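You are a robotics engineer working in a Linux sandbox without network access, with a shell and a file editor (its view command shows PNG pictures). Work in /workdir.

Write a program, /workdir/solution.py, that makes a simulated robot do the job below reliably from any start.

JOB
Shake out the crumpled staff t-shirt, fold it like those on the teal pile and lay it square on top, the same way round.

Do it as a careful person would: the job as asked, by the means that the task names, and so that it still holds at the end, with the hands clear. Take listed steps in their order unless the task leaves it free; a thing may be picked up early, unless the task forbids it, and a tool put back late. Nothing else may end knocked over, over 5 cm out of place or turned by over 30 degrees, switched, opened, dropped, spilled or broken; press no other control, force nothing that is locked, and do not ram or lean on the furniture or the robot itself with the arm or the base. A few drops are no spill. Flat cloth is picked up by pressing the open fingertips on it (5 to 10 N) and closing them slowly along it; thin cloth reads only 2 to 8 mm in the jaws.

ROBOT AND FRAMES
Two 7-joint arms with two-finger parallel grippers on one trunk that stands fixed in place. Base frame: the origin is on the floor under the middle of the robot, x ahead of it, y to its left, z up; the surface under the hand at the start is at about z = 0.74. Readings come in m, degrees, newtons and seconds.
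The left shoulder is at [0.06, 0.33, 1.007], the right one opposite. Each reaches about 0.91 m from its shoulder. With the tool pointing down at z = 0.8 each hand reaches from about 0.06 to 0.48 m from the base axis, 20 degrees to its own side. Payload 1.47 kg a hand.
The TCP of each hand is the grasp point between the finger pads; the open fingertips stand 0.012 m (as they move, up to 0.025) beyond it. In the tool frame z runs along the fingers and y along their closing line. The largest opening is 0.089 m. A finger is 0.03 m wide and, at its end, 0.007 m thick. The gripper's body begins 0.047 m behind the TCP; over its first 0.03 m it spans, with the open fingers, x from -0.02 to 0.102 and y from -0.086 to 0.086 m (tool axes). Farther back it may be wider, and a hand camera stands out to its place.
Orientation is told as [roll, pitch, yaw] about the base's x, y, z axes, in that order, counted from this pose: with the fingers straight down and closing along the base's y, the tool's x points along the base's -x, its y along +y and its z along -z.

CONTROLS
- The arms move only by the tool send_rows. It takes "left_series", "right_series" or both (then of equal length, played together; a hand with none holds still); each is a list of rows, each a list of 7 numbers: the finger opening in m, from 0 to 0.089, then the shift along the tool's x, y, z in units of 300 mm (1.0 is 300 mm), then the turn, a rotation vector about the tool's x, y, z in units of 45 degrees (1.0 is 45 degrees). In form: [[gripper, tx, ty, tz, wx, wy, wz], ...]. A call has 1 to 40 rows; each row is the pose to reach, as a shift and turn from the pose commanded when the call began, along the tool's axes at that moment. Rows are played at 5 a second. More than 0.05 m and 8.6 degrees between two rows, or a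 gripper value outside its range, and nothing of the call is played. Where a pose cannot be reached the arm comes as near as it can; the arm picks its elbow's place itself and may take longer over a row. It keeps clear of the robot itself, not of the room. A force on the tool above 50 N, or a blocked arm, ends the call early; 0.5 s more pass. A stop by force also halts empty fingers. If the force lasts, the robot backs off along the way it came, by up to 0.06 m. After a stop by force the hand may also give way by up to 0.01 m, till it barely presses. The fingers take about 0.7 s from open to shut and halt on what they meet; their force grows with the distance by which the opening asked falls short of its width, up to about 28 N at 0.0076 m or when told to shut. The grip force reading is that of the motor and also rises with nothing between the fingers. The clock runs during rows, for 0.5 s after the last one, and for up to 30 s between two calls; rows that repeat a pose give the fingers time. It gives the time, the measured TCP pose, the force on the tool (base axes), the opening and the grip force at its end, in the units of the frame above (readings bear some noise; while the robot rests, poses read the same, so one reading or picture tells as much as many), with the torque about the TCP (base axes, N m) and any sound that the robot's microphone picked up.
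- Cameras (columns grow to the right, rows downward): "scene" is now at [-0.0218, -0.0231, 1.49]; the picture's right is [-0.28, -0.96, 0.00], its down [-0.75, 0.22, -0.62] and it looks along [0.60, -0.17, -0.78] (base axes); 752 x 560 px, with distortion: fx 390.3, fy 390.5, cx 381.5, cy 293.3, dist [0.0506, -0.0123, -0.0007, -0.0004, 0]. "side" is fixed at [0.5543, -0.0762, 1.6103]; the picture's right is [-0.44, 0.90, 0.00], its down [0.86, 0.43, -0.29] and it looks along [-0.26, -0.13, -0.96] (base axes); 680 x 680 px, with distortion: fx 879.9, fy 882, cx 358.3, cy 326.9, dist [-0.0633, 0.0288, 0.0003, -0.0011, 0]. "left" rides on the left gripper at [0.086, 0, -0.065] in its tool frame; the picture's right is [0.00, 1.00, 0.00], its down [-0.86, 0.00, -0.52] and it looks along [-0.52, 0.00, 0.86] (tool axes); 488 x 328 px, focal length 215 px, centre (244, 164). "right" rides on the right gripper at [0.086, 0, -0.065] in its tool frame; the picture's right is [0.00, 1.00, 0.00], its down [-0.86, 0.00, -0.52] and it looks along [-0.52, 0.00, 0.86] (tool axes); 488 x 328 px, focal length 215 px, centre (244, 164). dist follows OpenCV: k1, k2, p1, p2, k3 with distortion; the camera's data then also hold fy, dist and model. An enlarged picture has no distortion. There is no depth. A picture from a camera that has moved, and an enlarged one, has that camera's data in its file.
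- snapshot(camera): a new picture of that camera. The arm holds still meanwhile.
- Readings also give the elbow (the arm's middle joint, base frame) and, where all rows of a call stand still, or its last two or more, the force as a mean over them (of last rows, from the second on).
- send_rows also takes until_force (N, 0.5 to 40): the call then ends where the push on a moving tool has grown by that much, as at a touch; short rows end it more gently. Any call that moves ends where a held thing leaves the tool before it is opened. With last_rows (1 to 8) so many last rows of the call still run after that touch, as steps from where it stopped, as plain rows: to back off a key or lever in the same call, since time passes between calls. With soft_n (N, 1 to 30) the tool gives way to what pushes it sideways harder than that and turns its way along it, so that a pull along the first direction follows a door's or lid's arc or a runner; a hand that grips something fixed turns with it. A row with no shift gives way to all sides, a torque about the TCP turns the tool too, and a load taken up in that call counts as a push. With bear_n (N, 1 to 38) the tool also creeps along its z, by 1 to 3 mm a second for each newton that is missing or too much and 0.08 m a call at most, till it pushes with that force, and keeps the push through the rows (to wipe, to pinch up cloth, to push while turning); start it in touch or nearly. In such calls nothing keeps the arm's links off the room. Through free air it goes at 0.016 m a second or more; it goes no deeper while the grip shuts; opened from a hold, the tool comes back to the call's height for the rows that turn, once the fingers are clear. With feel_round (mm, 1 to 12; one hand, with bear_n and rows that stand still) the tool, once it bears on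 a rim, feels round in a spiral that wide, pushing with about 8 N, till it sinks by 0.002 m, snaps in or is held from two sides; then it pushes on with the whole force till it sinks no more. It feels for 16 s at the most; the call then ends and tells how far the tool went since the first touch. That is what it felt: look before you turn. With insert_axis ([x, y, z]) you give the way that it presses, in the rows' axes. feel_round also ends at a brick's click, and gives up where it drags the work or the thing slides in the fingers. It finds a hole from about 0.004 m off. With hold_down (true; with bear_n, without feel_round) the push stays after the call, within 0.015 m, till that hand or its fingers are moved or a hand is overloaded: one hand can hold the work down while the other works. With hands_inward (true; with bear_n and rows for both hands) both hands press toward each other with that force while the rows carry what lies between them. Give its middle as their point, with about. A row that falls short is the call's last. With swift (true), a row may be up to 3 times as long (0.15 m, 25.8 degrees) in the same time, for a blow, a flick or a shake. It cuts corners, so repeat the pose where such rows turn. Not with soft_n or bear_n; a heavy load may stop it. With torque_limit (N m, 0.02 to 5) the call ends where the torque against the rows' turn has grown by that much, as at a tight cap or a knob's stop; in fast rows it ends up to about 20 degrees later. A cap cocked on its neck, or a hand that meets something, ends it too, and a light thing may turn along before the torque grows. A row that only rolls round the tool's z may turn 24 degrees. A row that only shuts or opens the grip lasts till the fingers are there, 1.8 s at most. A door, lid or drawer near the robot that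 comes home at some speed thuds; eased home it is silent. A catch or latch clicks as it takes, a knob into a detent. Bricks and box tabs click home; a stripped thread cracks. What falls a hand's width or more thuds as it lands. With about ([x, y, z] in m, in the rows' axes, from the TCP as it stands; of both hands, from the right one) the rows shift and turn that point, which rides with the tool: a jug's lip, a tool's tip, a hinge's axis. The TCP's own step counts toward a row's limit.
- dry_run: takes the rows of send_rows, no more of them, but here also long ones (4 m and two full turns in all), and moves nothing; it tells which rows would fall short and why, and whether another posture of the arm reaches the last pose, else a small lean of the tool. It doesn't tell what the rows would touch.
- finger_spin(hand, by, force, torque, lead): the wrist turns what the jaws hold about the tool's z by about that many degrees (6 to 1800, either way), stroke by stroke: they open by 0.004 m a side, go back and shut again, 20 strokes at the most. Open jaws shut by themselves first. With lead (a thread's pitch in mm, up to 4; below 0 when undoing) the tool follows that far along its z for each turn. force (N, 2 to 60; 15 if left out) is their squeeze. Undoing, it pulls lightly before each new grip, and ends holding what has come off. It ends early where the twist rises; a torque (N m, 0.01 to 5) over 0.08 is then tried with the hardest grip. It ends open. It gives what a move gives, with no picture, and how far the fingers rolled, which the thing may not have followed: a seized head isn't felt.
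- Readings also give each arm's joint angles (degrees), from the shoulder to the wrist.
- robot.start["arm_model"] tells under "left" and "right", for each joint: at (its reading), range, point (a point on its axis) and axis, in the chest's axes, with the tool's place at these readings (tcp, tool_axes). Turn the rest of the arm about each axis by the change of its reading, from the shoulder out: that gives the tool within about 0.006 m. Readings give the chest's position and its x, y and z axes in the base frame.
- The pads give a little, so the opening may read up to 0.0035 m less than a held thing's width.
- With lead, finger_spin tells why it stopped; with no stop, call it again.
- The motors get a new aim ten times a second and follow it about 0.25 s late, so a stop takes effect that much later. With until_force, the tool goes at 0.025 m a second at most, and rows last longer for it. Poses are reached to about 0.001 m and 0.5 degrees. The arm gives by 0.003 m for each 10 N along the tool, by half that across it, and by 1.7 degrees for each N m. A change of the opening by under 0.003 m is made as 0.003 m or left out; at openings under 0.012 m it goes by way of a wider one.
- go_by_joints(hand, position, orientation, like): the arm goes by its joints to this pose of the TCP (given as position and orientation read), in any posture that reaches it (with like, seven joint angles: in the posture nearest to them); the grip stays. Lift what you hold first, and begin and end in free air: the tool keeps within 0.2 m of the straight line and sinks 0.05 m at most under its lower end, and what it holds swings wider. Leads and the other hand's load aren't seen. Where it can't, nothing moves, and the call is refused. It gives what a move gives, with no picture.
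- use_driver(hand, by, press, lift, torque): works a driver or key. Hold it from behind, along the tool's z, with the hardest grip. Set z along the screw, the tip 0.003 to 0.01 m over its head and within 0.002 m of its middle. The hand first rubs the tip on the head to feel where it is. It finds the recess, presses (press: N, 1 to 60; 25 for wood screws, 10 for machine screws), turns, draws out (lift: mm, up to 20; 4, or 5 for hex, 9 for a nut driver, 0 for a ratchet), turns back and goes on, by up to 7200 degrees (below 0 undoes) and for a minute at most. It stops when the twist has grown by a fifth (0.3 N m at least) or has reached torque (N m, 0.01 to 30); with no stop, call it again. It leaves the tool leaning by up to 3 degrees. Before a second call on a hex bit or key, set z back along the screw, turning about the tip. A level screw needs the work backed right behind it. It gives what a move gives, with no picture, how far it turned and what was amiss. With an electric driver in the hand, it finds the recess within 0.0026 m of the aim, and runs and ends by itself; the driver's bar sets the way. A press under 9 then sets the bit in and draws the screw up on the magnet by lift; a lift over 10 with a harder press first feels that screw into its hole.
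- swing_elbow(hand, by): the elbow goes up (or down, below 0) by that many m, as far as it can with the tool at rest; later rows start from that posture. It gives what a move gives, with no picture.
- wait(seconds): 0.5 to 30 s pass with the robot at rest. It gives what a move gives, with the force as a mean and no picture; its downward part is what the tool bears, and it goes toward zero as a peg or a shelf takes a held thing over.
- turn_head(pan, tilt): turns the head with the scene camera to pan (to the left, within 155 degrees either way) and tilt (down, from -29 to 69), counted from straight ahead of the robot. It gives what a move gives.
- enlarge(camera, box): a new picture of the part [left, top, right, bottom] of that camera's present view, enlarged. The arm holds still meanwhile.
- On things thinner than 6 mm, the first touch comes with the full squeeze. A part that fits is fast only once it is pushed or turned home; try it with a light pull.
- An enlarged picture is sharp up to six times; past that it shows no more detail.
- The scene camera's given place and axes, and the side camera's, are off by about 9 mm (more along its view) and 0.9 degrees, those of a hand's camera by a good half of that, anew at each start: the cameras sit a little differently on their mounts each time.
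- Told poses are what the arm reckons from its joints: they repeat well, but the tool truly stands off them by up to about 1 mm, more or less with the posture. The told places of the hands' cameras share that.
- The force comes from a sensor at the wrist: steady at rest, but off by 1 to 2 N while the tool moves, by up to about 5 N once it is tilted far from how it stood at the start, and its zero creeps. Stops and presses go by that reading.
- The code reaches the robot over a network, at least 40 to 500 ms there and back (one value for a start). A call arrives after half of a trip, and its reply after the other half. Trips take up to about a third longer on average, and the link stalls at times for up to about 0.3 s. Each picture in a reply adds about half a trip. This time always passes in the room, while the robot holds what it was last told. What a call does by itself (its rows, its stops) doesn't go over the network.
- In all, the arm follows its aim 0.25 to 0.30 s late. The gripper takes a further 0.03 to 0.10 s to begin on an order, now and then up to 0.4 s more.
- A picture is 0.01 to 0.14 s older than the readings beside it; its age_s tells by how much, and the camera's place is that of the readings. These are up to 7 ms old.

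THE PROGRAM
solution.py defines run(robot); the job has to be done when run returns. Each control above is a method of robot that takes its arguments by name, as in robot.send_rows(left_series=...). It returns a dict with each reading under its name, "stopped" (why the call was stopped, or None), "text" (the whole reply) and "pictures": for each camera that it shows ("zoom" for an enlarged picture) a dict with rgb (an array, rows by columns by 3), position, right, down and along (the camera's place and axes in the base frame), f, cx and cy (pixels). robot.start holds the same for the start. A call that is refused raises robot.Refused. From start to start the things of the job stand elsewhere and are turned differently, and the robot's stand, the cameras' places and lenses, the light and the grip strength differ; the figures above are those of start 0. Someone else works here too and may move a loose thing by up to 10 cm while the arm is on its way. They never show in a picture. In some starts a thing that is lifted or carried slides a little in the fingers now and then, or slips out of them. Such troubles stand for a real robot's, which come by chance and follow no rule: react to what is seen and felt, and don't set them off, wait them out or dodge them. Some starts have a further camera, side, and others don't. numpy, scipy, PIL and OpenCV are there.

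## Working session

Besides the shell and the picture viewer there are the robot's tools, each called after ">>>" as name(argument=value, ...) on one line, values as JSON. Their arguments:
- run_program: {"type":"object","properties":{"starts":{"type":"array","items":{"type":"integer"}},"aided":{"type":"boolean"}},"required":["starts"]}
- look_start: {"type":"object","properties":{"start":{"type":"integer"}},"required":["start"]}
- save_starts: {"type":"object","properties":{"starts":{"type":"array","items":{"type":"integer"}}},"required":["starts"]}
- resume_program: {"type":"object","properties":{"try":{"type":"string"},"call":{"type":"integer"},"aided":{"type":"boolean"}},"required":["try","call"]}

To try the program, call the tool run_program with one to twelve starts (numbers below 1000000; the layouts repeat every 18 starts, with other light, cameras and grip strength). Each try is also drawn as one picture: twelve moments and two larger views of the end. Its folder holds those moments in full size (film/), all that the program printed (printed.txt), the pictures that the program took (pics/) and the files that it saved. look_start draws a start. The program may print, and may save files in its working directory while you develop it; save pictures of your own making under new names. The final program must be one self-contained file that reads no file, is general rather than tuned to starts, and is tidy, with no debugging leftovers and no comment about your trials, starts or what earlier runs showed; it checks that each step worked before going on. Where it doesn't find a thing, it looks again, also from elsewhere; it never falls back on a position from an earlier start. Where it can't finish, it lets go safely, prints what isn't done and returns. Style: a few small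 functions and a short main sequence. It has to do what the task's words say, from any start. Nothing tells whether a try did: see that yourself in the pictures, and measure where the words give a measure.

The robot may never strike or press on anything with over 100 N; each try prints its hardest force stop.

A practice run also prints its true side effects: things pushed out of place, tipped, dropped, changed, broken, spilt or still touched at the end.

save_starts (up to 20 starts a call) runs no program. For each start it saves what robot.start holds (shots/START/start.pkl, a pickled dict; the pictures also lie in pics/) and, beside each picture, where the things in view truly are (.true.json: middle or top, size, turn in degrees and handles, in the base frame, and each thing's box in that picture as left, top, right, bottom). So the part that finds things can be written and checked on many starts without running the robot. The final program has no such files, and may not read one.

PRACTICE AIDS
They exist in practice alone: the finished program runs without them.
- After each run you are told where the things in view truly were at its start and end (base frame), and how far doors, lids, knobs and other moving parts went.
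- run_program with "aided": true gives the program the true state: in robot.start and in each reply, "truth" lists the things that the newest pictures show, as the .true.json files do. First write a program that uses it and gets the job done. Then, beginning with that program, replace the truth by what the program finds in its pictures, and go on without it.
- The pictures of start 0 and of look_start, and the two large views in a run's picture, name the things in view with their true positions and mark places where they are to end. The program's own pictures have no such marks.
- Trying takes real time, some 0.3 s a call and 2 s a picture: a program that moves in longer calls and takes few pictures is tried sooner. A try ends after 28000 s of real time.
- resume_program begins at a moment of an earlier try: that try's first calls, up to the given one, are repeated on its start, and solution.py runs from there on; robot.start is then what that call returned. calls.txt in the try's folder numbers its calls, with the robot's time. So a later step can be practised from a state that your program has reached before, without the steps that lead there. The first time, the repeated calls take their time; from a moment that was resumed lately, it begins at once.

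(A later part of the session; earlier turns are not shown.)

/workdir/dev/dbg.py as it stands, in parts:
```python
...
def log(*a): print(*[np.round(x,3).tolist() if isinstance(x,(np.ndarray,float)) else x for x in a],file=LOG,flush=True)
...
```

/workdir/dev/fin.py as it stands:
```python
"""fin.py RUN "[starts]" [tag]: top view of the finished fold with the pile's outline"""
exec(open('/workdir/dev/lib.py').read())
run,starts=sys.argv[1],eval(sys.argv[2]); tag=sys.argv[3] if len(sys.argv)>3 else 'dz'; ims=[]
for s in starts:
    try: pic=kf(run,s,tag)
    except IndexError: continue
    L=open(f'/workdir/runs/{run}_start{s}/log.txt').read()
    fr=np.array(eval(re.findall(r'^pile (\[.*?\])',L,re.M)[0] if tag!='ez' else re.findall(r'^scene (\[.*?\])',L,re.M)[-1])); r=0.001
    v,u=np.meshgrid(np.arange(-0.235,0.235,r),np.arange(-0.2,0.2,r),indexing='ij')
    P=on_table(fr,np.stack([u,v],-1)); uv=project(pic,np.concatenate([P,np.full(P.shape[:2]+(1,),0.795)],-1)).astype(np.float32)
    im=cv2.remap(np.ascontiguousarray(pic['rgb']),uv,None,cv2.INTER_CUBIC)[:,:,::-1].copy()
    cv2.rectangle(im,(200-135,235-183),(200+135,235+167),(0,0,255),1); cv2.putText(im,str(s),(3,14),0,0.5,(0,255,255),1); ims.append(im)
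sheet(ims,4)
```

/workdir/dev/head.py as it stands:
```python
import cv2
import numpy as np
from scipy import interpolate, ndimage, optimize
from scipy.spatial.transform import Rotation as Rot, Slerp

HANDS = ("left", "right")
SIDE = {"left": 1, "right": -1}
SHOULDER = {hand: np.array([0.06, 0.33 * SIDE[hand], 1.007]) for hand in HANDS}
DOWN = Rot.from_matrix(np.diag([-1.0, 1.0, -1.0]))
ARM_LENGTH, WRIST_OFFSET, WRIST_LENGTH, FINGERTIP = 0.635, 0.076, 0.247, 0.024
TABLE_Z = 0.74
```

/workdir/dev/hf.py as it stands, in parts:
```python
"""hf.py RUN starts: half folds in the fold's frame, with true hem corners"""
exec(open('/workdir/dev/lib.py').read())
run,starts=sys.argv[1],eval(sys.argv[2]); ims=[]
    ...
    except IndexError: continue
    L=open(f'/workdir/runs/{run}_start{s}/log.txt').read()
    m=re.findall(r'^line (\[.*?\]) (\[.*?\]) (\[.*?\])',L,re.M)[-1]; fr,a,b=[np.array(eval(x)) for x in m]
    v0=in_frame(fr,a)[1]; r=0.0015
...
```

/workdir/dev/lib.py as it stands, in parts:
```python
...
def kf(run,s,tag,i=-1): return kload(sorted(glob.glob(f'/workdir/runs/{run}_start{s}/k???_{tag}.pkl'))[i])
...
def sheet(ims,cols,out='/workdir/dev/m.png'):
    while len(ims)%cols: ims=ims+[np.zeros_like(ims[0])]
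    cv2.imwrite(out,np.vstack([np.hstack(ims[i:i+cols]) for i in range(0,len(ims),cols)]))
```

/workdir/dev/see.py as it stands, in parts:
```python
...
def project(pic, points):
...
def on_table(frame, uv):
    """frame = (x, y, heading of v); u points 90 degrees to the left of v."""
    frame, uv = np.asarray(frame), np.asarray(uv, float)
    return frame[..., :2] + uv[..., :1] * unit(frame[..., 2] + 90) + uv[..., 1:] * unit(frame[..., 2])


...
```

>>> run_program(starts=[94,101,96,106,92,99,98,102,95,91,93,103], aided=true)

```text
start 94: the program ran to its end; ended at 236 s after 91 calls; force stops 0; side effects: shirt pile was pushed out of place; picture: runs/015_start94/film.png
truly, at the start (base frame, m): teal staff t-shirt middle [0.467, 0.002, 0.782], its own corners (two of the hem, then the upper outer ends) [[0.433, 0.055, 0.742], [0.376, -0.005, 0.741], [0.511, -0.056, 0.741], [0.354, 0.105, 0.741]], the middle of its top edge [0.494, 0.009, 0.748], 13% lying open
truly, at the end (base frame, m): teal staff t-shirt middle [0.426, -0.179, 0.8], its own corners (two of the hem, then the upper outer ends) [[0.478, -0.234, 0.792], [0.543, -0.214, 0.783], [0.476, -0.13, 0.805], [0.467, -0.227, 0.78]], the middle of its top edge [0.608, -0.177, 0.792], 27% lying open

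start 101: the program ran to its end; ended at 204 s after 84 calls; force stops 0; side effects: shirt pile was pushed out of place; picture: runs/015_start101/film.png
truly, at the start (base frame, m): teal staff t-shirt middle [0.472, -0.066, 0.782], its own corners (two of the hem, then the upper outer ends) [[0.471, -0.003, 0.742], [0.391, -0.024, 0.741], [0.479, -0.137, 0.741], [0.43, 0.082, 0.741]], the middle of its top edge [0.499, -0.073, 0.748], 13% lying open; folded teal t-shirt middle [0.425, -0.524, 0.769], turned -89.0 degrees; folded teal t-shirt middle [0.431, -0.532, 0.749], turned -91.0 degrees
truly, at the end (base frame, m): teal staff t-shirt middle [0.42, -0.18, 0.794], its own corners (two of the hem, then the upper outer ends) [[0.495, -0.179, 0.786], [0.539, -0.199, 0.782], [0.459, -0.153, 0.791], [0.515, -0.224, 0.78]], the middle of its top edge [0.614, -0.194, 0.781], 29% lying open

start 96: the program ran to its end; ended at 200 s after 83 calls; force stops 0; side effects: shirt pile was pushed out of place; picture: runs/015_start96/film.png
truly, at the start (base frame, m): teal staff t-shirt middle [0.416, 0.263, 0.782], its own corners (two of the hem, then the upper outer ends) [[0.39, 0.321, 0.742], [0.325, 0.269, 0.741], [0.451, 0.2, 0.741], [0.319, 0.382, 0.741]], the middle of its top edge [0.444, 0.267, 0.748], 13% lying open; folded teal t-shirt middle [0.425, -0.224, 0.769], turned -89.0 degrees; folded teal t-shirt middle [0.431, -0.232, 0.749], turned -91.0 degrees
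truly, at the end (base frame, m): teal staff t-shirt middle [0.35, -0.156, 0.794], its own corners (two of the hem, then the upper outer ends) [[0.303, -0.243, 0.783], [0.313, -0.12, 0.797], [0.419, -0.132, 0.784], [0.474, -0.196, 0.786]], the middle of its top edge [0.581, -0.183, 0.781], 30% lying open

start 106: the program ran to its end; ended at 326 s after 119 calls; force stops 0; side effects: none; picture: runs/015_start106/film.png
truly, at the start (base frame, m): teal staff t-shirt middle [0.493, 0.122, 0.782], its own corners (two of the hem, then the upper outer ends) [[0.459, 0.175, 0.742], [0.402, 0.115, 0.741], [0.536, 0.064, 0.741], [0.38, 0.226, 0.741]], the middle of its top edge [0.52, 0.129, 0.748], 13% lying open; folded teal t-shirt middle [0.425, -0.324, 0.769], turned -89.0 degrees; folded teal t-shirt middle [0.431, -0.332, 0.749], turned -91.0 degrees
truly, at the end (base frame, m): teal staff t-shirt middle [0.659, 0.212, 0.747], its own corners (two of the hem, then the upper outer ends) [[0.795, 0.575, 0.747], [0.474, 0.552, 0.742], [0.372, 0.015, 0.741], [0.802, 0.091, 0.741]], the middle of its top edge [0.714, -0.085, 0.742], 72% lying open
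EXC TimeUp()

start 92: the program ran to its end; ended at 206 s after 76 calls; force stops 0; side effects: shirt pile was pushed out of place; picture: runs/015_start92/film.png
truly, at the start (base frame, m): teal staff t-shirt middle [0.503, -0.037, 0.782], its own corners (two of the hem, then the upper outer ends) [[0.492, 0.025, 0.742], [0.417, -0.007, 0.741], [0.52, -0.107, 0.741], [0.44, 0.103, 0.741]], the middle of its top edge [0.53, -0.041, 0.748], 13% lying open; folded teal t-shirt middle [0.475, -0.524, 0.769], turned -89.0 degrees; folded teal t-shirt middle [0.481, -0.532, 0.749], turned -91.0 degrees
truly, at the end (base frame, m): teal staff t-shirt middle [0.438, -0.203, 0.801], its own corners (two of the hem, then the upper outer ends) [[0.502, -0.269, 0.79], [0.555, -0.252, 0.787], [0.494, -0.159, 0.806], [0.435, -0.213, 0.78]], the middle of its top edge [0.605, -0.18, 0.797], 24% lying open

start 99: the program ran to its end; ended at 253 s after 92 calls; force stops 0; side effects: shirt pile was pushed out of place; picture: runs/015_start99/film.png
truly, at the start (base frame, m): teal staff t-shirt middle [0.536, -0.155, 0.782], its own corners (two of the hem, then the upper outer ends) [[0.505, -0.101, 0.742], [0.445, -0.158, 0.741], [0.577, -0.215, 0.741], [0.429, -0.046, 0.741]], the middle of its top edge [0.563, -0.15, 0.748], 13% lying open
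truly, at the end (base frame, m): teal staff t-shirt middle [0.436, -0.196, 0.792], its own corners (two of the hem, then the upper outer ends) [[0.432, -0.279, 0.781], [0.434, -0.125, 0.792], [0.52, -0.158, 0.794], [0.528, -0.269, 0.78]], the middle of its top edge [0.66, -0.211, 0.781], 29% lying open

start 98: the program ran to its end; ended at 309 s after 115 calls; force stops 0; side effects: none; picture: runs/015_start98/film.png
truly, at the start (base frame, m): teal staff t-shirt middle [0.634, -0.169, 0.782], its own corners (two of the hem, then the upper outer ends) [[0.621, -0.107, 0.742], [0.547, -0.143, 0.741], [0.655, -0.238, 0.741], [0.565, -0.032, 0.741]], the middle of its top edge [0.662, -0.172, 0.748], 13% lying open; folded teal t-shirt middle [0.575, -0.574, 0.769], turned -89.0 degrees; folded teal t-shirt middle [0.581, -0.582, 0.749], turned -91.0 degrees
truly, at the end (base frame, m): teal staff t-shirt middle [0.67, -0.003, 0.747], its own corners (two of the hem, then the upper outer ends) [[0.356, 0.228, 0.742], [0.344, -0.251, 0.744], [0.794, -0.324, 0.75], [0.805, 0.342, 0.759]], the middle of its top edge [0.687, 0.012, 0.746], 71% lying open
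EXC TimeUp()

start 102: the program ran to its end; ended at 200 s after 78 calls; force stops 0; side effects: shirt pile was pushed out of place; picture: runs/015_start102/film.png
truly, at the start (base frame, m): teal staff t-shirt middle [0.654, -0.165, 0.782], its own corners (two of the hem, then the upper outer ends) [[0.649, -0.102, 0.742], [0.57, -0.128, 0.741], [0.665, -0.236, 0.741], [0.604, -0.02, 0.741]], the middle of its top edge [0.681, -0.171, 0.748], 13% lying open; folded teal t-shirt middle [0.625, -0.624, 0.769], turned -89.0 degrees; folded teal t-shirt middle [0.631, -0.632, 0.749], turned -91.0 degrees
truly, at the end (base frame, m): teal staff t-shirt middle [0.496, -0.244, 0.789], its own corners (two of the hem, then the upper outer ends) [[0.408, -0.358, 0.775], [0.369, -0.244, 0.757], [0.6, -0.193, 0.79], [0.62, -0.316, 0.78]], the middle of its top edge [0.735, -0.242, 0.781], 29% lying open

start 95: the program ran to its end; ended at 283 s after 102 calls; force stops 0; side effects: shirt pile was pushed out of place; picture: runs/015_start95/film.png
truly, at the start (base frame, m): teal staff t-shirt middle [0.495, 0.028, 0.782], its own corners (two of the hem, then the upper outer ends) [[0.47, 0.086, 0.742], [0.404, 0.037, 0.741], [0.528, -0.036, 0.741], [0.401, 0.15, 0.741]], the middle of its top edge [0.522, 0.031, 0.748], 13% lying open
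truly, at the end (base frame, m): teal staff t-shirt middle [0.403, -0.178, 0.793], its own corners (two of the hem, then the upper outer ends) [[0.505, -0.175, 0.789], [0.535, -0.217, 0.782], [0.466, -0.148, 0.798], [0.444, -0.243, 0.78]], the middle of its top edge [0.598, -0.171, 0.781], 29% lying open

start 91: the program ran to its end; ended at 191 s after 75 calls; force stops 0; side effects: shirt pile was pushed out of place; picture: runs/015_start91/film.png
truly, at the start (base frame, m): teal staff t-shirt middle [0.449, 0.064, 0.782], its own corners (two of the hem, then the upper outer ends) [[0.41, 0.114, 0.742], [0.36, 0.048, 0.741], [0.498, 0.012, 0.741], [0.326, 0.156, 0.741]], the middle of its top edge [0.475, 0.074, 0.748], 13% lying open; folded teal t-shirt middle [0.425, -0.424, 0.769], turned -89.0 degrees
truly, at the end (base frame, m): teal staff t-shirt middle [0.393, -0.182, 0.794], its own corners (two of the hem, then the upper outer ends) [[0.489, -0.213, 0.781], [0.523, -0.213, 0.782], [0.476, -0.135, 0.788], [0.406, -0.252, 0.78]], the middle of its top edge [0.577, -0.167, 0.783], 27% lying open

start 93: the program ran to its end; ended at 199 s after 76 calls; force stops 0; side effects: shirt pile was pushed out of place; picture: runs/015_start93/film.png
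truly, at the start (base frame, m): teal staff t-shirt middle [0.511, -0.049, 0.782], its own corners (two of the hem, then the upper outer ends) [[0.499, 0.013, 0.742], [0.424, -0.022, 0.741], [0.53, -0.119, 0.741], [0.445, 0.089, 0.741]], the middle of its top edge [0.539, -0.052, 0.748], 13% lying open; folded teal t-shirt middle [0.475, -0.474, 0.769], turned -89.0 degrees; folded teal t-shirt middle [0.481, -0.482, 0.749], turned -91.0 degrees
truly, at the end (base frame, m): teal staff t-shirt middle [0.415, -0.204, 0.794], its own corners (two of the hem, then the upper outer ends) [[0.502, -0.237, 0.791], [0.549, -0.252, 0.781], [0.488, -0.171, 0.792], [0.446, -0.284, 0.78]], the middle of its top edge [0.61, -0.187, 0.781], 26% lying open

start 103: the program ran to its end; ended at 218 s after 84 calls; force stops 0; side effects: shirt pile was pushed out of place; picture: runs/015_start103/film.png
truly, at the start (base frame, m): teal staff t-shirt middle [0.557, -0.032, 0.782], its own corners (two of the hem, then the upper outer ends) [[0.527, 0.024, 0.742], [0.466, -0.033, 0.741], [0.597, -0.092, 0.741], [0.451, 0.079, 0.741]], the middle of its top edge [0.584, -0.026, 0.748], 13% lying open
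truly, at the end (base frame, m): teal staff t-shirt middle [0.457, -0.208, 0.794], its own corners (two of the hem, then the upper outer ends) [[0.539, -0.224, 0.79], [0.585, -0.252, 0.781], [0.51, -0.17, 0.787], [0.497, -0.232, 0.78]], the middle of its top edge [0.646, -0.204, 0.781], 28% lying open
```

```bash
cd /workdir; cat > dev/sum.sh <<'EOF'
#!/bin/bash
r=$1; shift
for s in "$@"; do f=/workdir/runs/${r}_start$s/log.txt; echo "== $s $(head -1 $f | tr -d "'" | cut -c1-${W:-62})"; grep "^span\|^hem\|^missed\|untwist\|^taut\|^SETB\|KEEP done\|^near grip\|^next\|^print\|^flaw" $f | sed 's/^hem \[.*\]/hem/' | cut -c1-70 | uniq | tr '\n' ';'; grep -B2 "KEEP hang3" $f | grep -o " o0[.0-9]*" | tail -2 | tr -d '\n'; echo; done
EOF
dev/sum.sh 015 94 101 96 106 92 99 98 102 95 91 93 103; python3 dev/fin.py 015 "[94,101,96,92,99,102,95,91,93,103]" dz
```

```text
== 94 4 {turn: 0, taut: 0, drop: 0.015, press: 0, inset: 0.005, mid:
span 0.762;hem 0.013 0.216;next 0.353 0.606 left;span 0.699;hem 0.005 0.406;print 177 0.17 [0.354, 0.361];near grip 0.008;KEEP done; o0.002 o0.0036
== 101 11 {turn: -0.225, taut: 1, drop: 0.015, press: 0, inset: 0.005
span 0.607;hem 0.003 0.416;print 200 0.172 [0.353, 0.358];print 201 0.172 [0.352, 0.357];near grip 0.002;near grip 0.004;taut 0.292 0.313 True;KEEP done; o0.0032 o0.0035
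== 96 6 {turn: -0.25, taut: 0, drop: 0.015, press: 0, inset: 0.005, 
span 0.616;hem 0.004 0.422;untwist refused right it found no way there; nothing moved [-118.2, -6;print 296 0.166 [0.368, 0.363];print 297 0.166 [0.368, 0.363];near grip 0.002;near grip 0.005;KEEP done; o0.0043 o0.004
== 106 16 {turn: 0, taut: 1, drop: 0.035, press: 0, inset: 0.005, mid
span 0.663;hem 0.004 0.405;print 325 0.164 [0.362, 0.363];print 321 0.164 [0.362, 0.363];near grip 0.004;SETBACK the left hand holds no cloth;span 0.713;hem 0.016 0.228;next 0.32 0.622 right;span 0.617;
== 92 2 {turn: -0.225, taut: 0, drop: 0.035, press: 0, inset: 0.005,
span 0.672;hem 0.004 0.414;print 236 0.164 [0.35, 0.358];print 238 0.164 [0.349, 0.359];near grip 0.006;KEEP done; o0.0019 o0.0035
== 99 9 {turn: -0.25, taut: 1, drop: 0.035, press: 0, inset: 0.005, 
span 0.773;hem 0.015 0.302;next 0.383 0.633 left;span 0.714;hem 0.005 0.416;hem 0.005 0.418;print 195 0.173 [0.35, 0.362];print 196 0.172 [0.351, 0.361];near grip 0.006;taut 0.292 0.305 True;KEEP done; o0.0045 o0.0032
== 98 8 {turn: 0, taut: 0, drop: 0.015, press: 10, inset: 0.005, mid
span 0.662;hem 0.004 0.39;SETBACK the doubled shirt does not show its front;span 0.64;hem 0.015 0.332;next 0.408 0.579 left;span 0.758;hem 0.017 0.218;next 0.352 0.592 left;span 0.641;
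== 102 12 {turn: -0.225, taut: 1, drop: 0.015, press: 10, inset: 0.00
span 0.62;hem 0.006 0.418;print 229 0.168 [0.351, 0.361];print 224 0.168 [0.351, 0.361];near grip 0.008;taut 0.296 0.31 True;KEEP done; o0.0027 o0.0032
== 95 5 {turn: -0.25, taut: 0, drop: 0.015, press: 10, inset: 0.005,
span 0.746;hem 0.013 0.222;next 0.343 0.626 left;span 0.692;hem 0.005 0.412;print 192 0.174 [0.352, 0.368];print 191 0.173 [0.353, 0.365];near grip 0.002;KEEP done; o0.0044 o0.0036
== 91 1 {turn: 0, taut: 1, drop: 0.035, press: 10, inset: 0.005, mid
span 0.685;hem 0.003 0.406;print 343 0.156 [0.347, 0.358];near grip 0.006;taut 0.292 0.306 True;KEEP done; o0.0049 o0.0036
== 93 3 {turn: -0.225, taut: 0, drop: 0.035, press: 10, inset: 0.005
span 0.671;hem 0.005 0.398;hem 0.004 0.399;print 220 0.168 [0.353, 0.363];print 219 0.168 [0.351, 0.363];near grip 0.005;KEEP done; o0.0045 o0.0032
== 103 13 {turn: -0.25, taut: 1, drop: 0.035, press: 10, inset: 0.005
span 0.677;hem 0.004 0.414;hem 0.003 0.414;print 292 0.156 [0.349, 0.352];print 289 0.158 [0.349, 0.352];near grip 0.002;near grip 0.008;taut 0.287 0.296 True;KEEP done; o0.004 o0.004
```

View /workdir/dev/m.png

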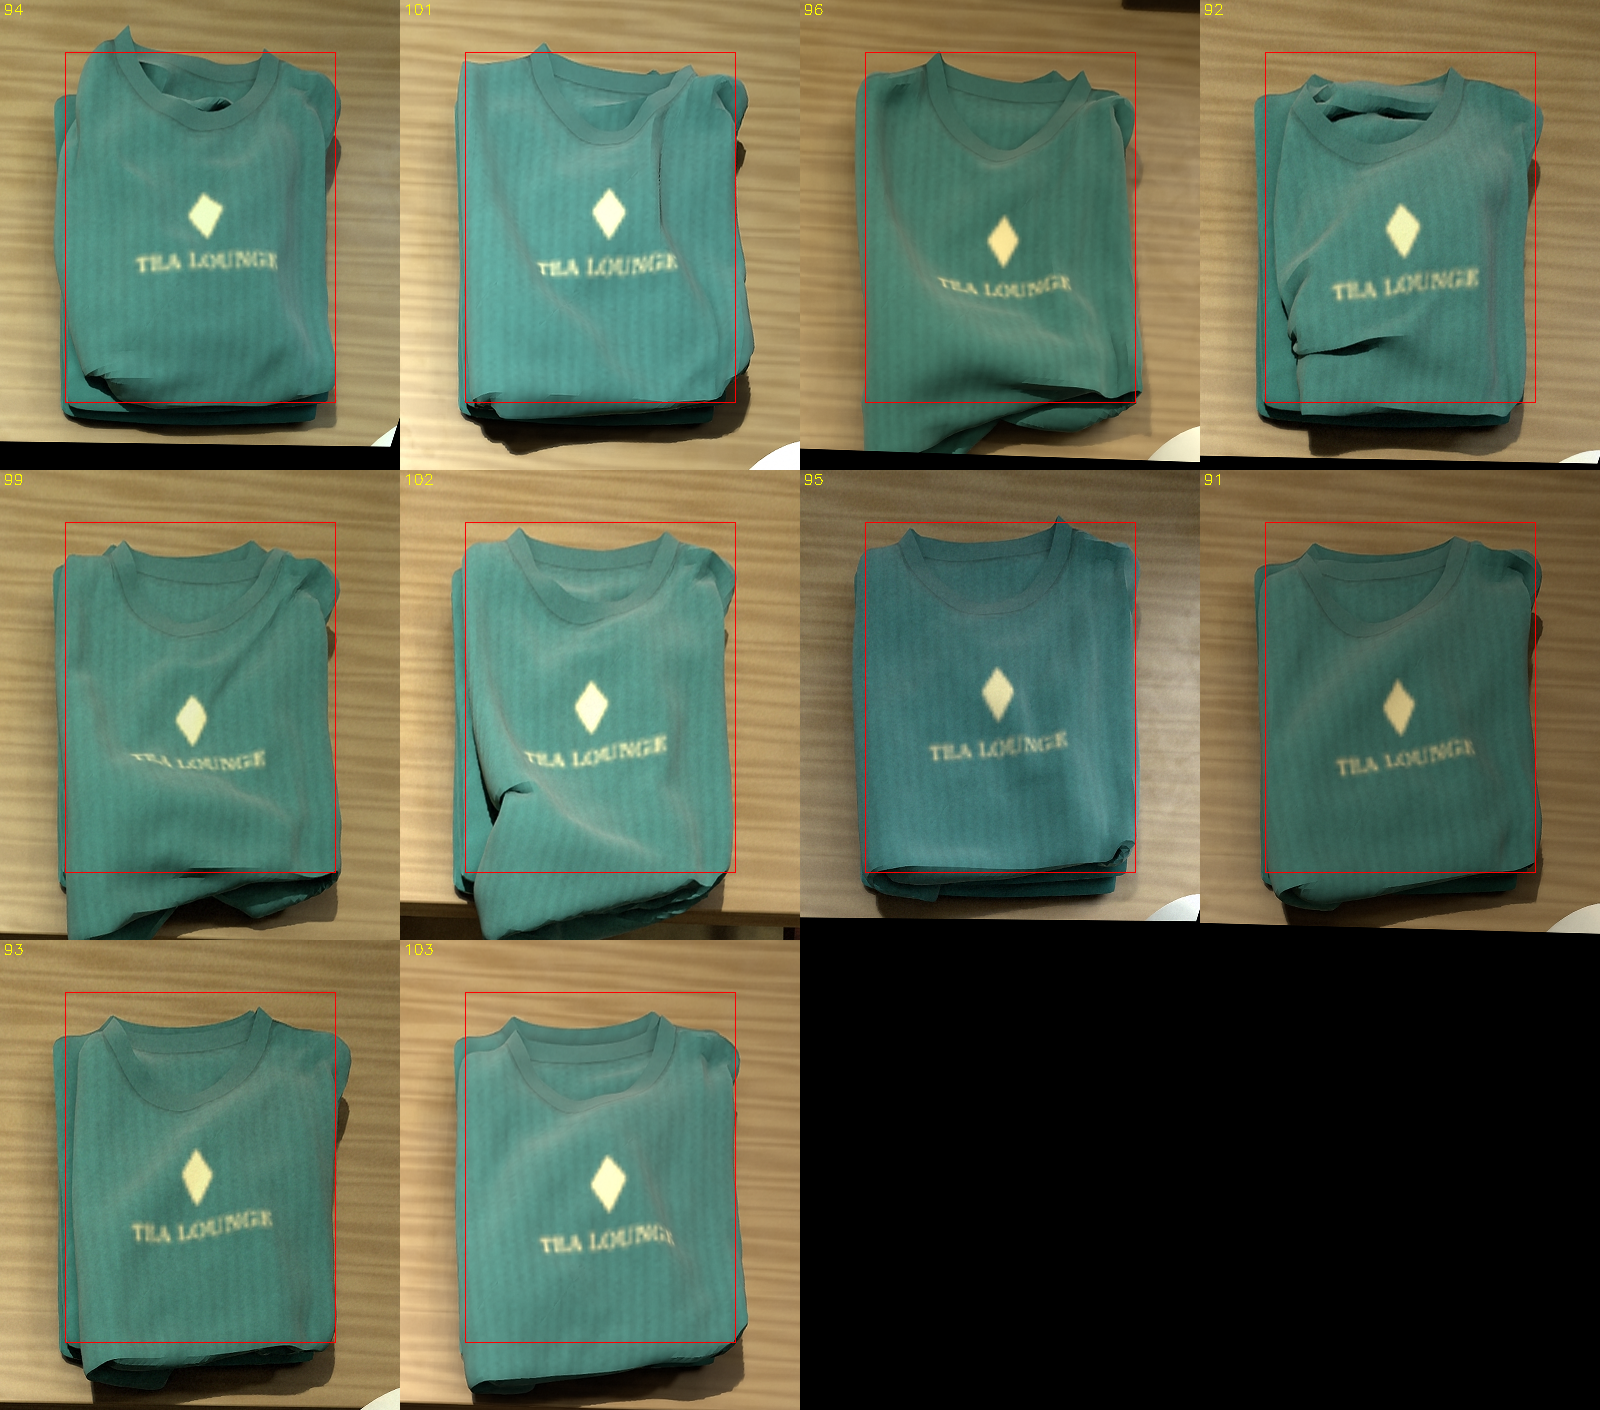

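```bash
cd /workdir && python3 - <<'EOF'
exec(open('/workdir/dev/lib.py').read())
ims=[]
for run,s in (('015',101),('015',93),('014',88),('015',96)):
    p=kf(run,s,'pushed',0); L=open(f'/workdir/runs/{run}_start{s}/log.txt').read()
    fp=np.array(eval(re.findall(r'^pile (\[.*?\])',L,re.M)[0])); fs=np.array(eval(re.findall(r'^line (\[.*?\])',L,re.M)[0])); r=0.001
    for fr,z in ((fp,0.779),(fs,0.745)):
        v,u=np.meshgrid(np.arange(-0.22,0.2,r),np.arange(-0.17,0.17,r),indexing='ij')
        P=on_table(fr,np.stack([u,v],-1)); uv=project(p,np.concatenate([P,np.full(P.shape[:2]+(1,),z)],-1)).astype(np.float32)
        im=cv2.remap(np.ascontiguousarray(p['rgb']),uv,None,cv2.INTER_CUBIC)[:,:,::-1].copy()
        for x in range(20,340,50): cv2.line(im,(x,0),(x,8),(0,0,255),1)
        ims.append(im)
sheet(ims,4,'/workdir/dev/m1.png')
ims=[]
for s in [94,101,96,92,99,102,95,91,93,103]:
    p=kf('015',s,'hang3',0); im=p['rgb'][:,:,::-1][0:480,230:680].copy(); im=cv2.resize(im,None,fx=0.8,fy=0.8,interpolation=cv2.INTER_AREA); cv2.putText(im,f'{s}',(3,14),0,0.5,(0,255,255),1); ims.append(im)
for s in [101,96,92,99,102,95,93,103]:
    p=kf('015',s,'turn',0); im=p['rgb'][:,:,::-1][60:540,180:630].copy(); im=cv2.resize(im,None,fx=0.8,fy=0.8,interpolation=cv2.INTER_AREA); cv2.putText(im,f'{s} turn',(3,14),0,0.5,(0,255,255),1); ims.append(im)
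sheet(ims,5,'/workdir/dev/m2.png')
EOF
sed -i "s/m=re.findall(r'^line (\\\\\[.\*?\\\\\]) (\\\\\[.\*?\\\\\]) (\\\\\[.\*?\\\\\])',L,re.M)\[-1\]/&/" dev/hf.py; python3 dev/hf.py 015 "[94,101,96,106,92,99,102,95,91,93,103]"
```

```text
94 hem L,R [0.311 0.304] neck 0.342 B 0.342 u [-0.227  0.233  0.004]
101 hem L,R [0.312 0.278] neck 0.344 B 0.339 u [-0.236  0.181  0.008]
96 hem L,R [0.312 0.294] neck 0.358 B 0.339 u [-0.238  0.192  0.009]
106 hem L,R [0.314 0.274] neck 0.347 B 0.339 u [-0.237  0.183  0.004]
92 hem L,R [0.316 0.313] neck 0.335 B 0.334 u [-0.243  0.246  0.002]
99 hem L,R [0.309 0.302] neck 0.343 B 0.341 u [-0.23   0.23   0.006]
102 hem L,R [0.301 0.301] neck 0.345 B 0.341 u [-0.212  0.228  0.005]
95 hem L,R [0.314 0.311] neck 0.342 B 0.344 u [-0.229  0.247  0.002]
91 hem L,R [0.325 0.291] neck 0.336 B 0.338 u [-0.229  0.199 -0.   ]
93 hem L,R [0.317 0.315] neck 0.346 B 0.342 u [-0.239  0.232  0.008]
103 hem L,R [0.313 0.313] neck 0.334 B 0.334 u [-0.243  0.237  0.008]
```

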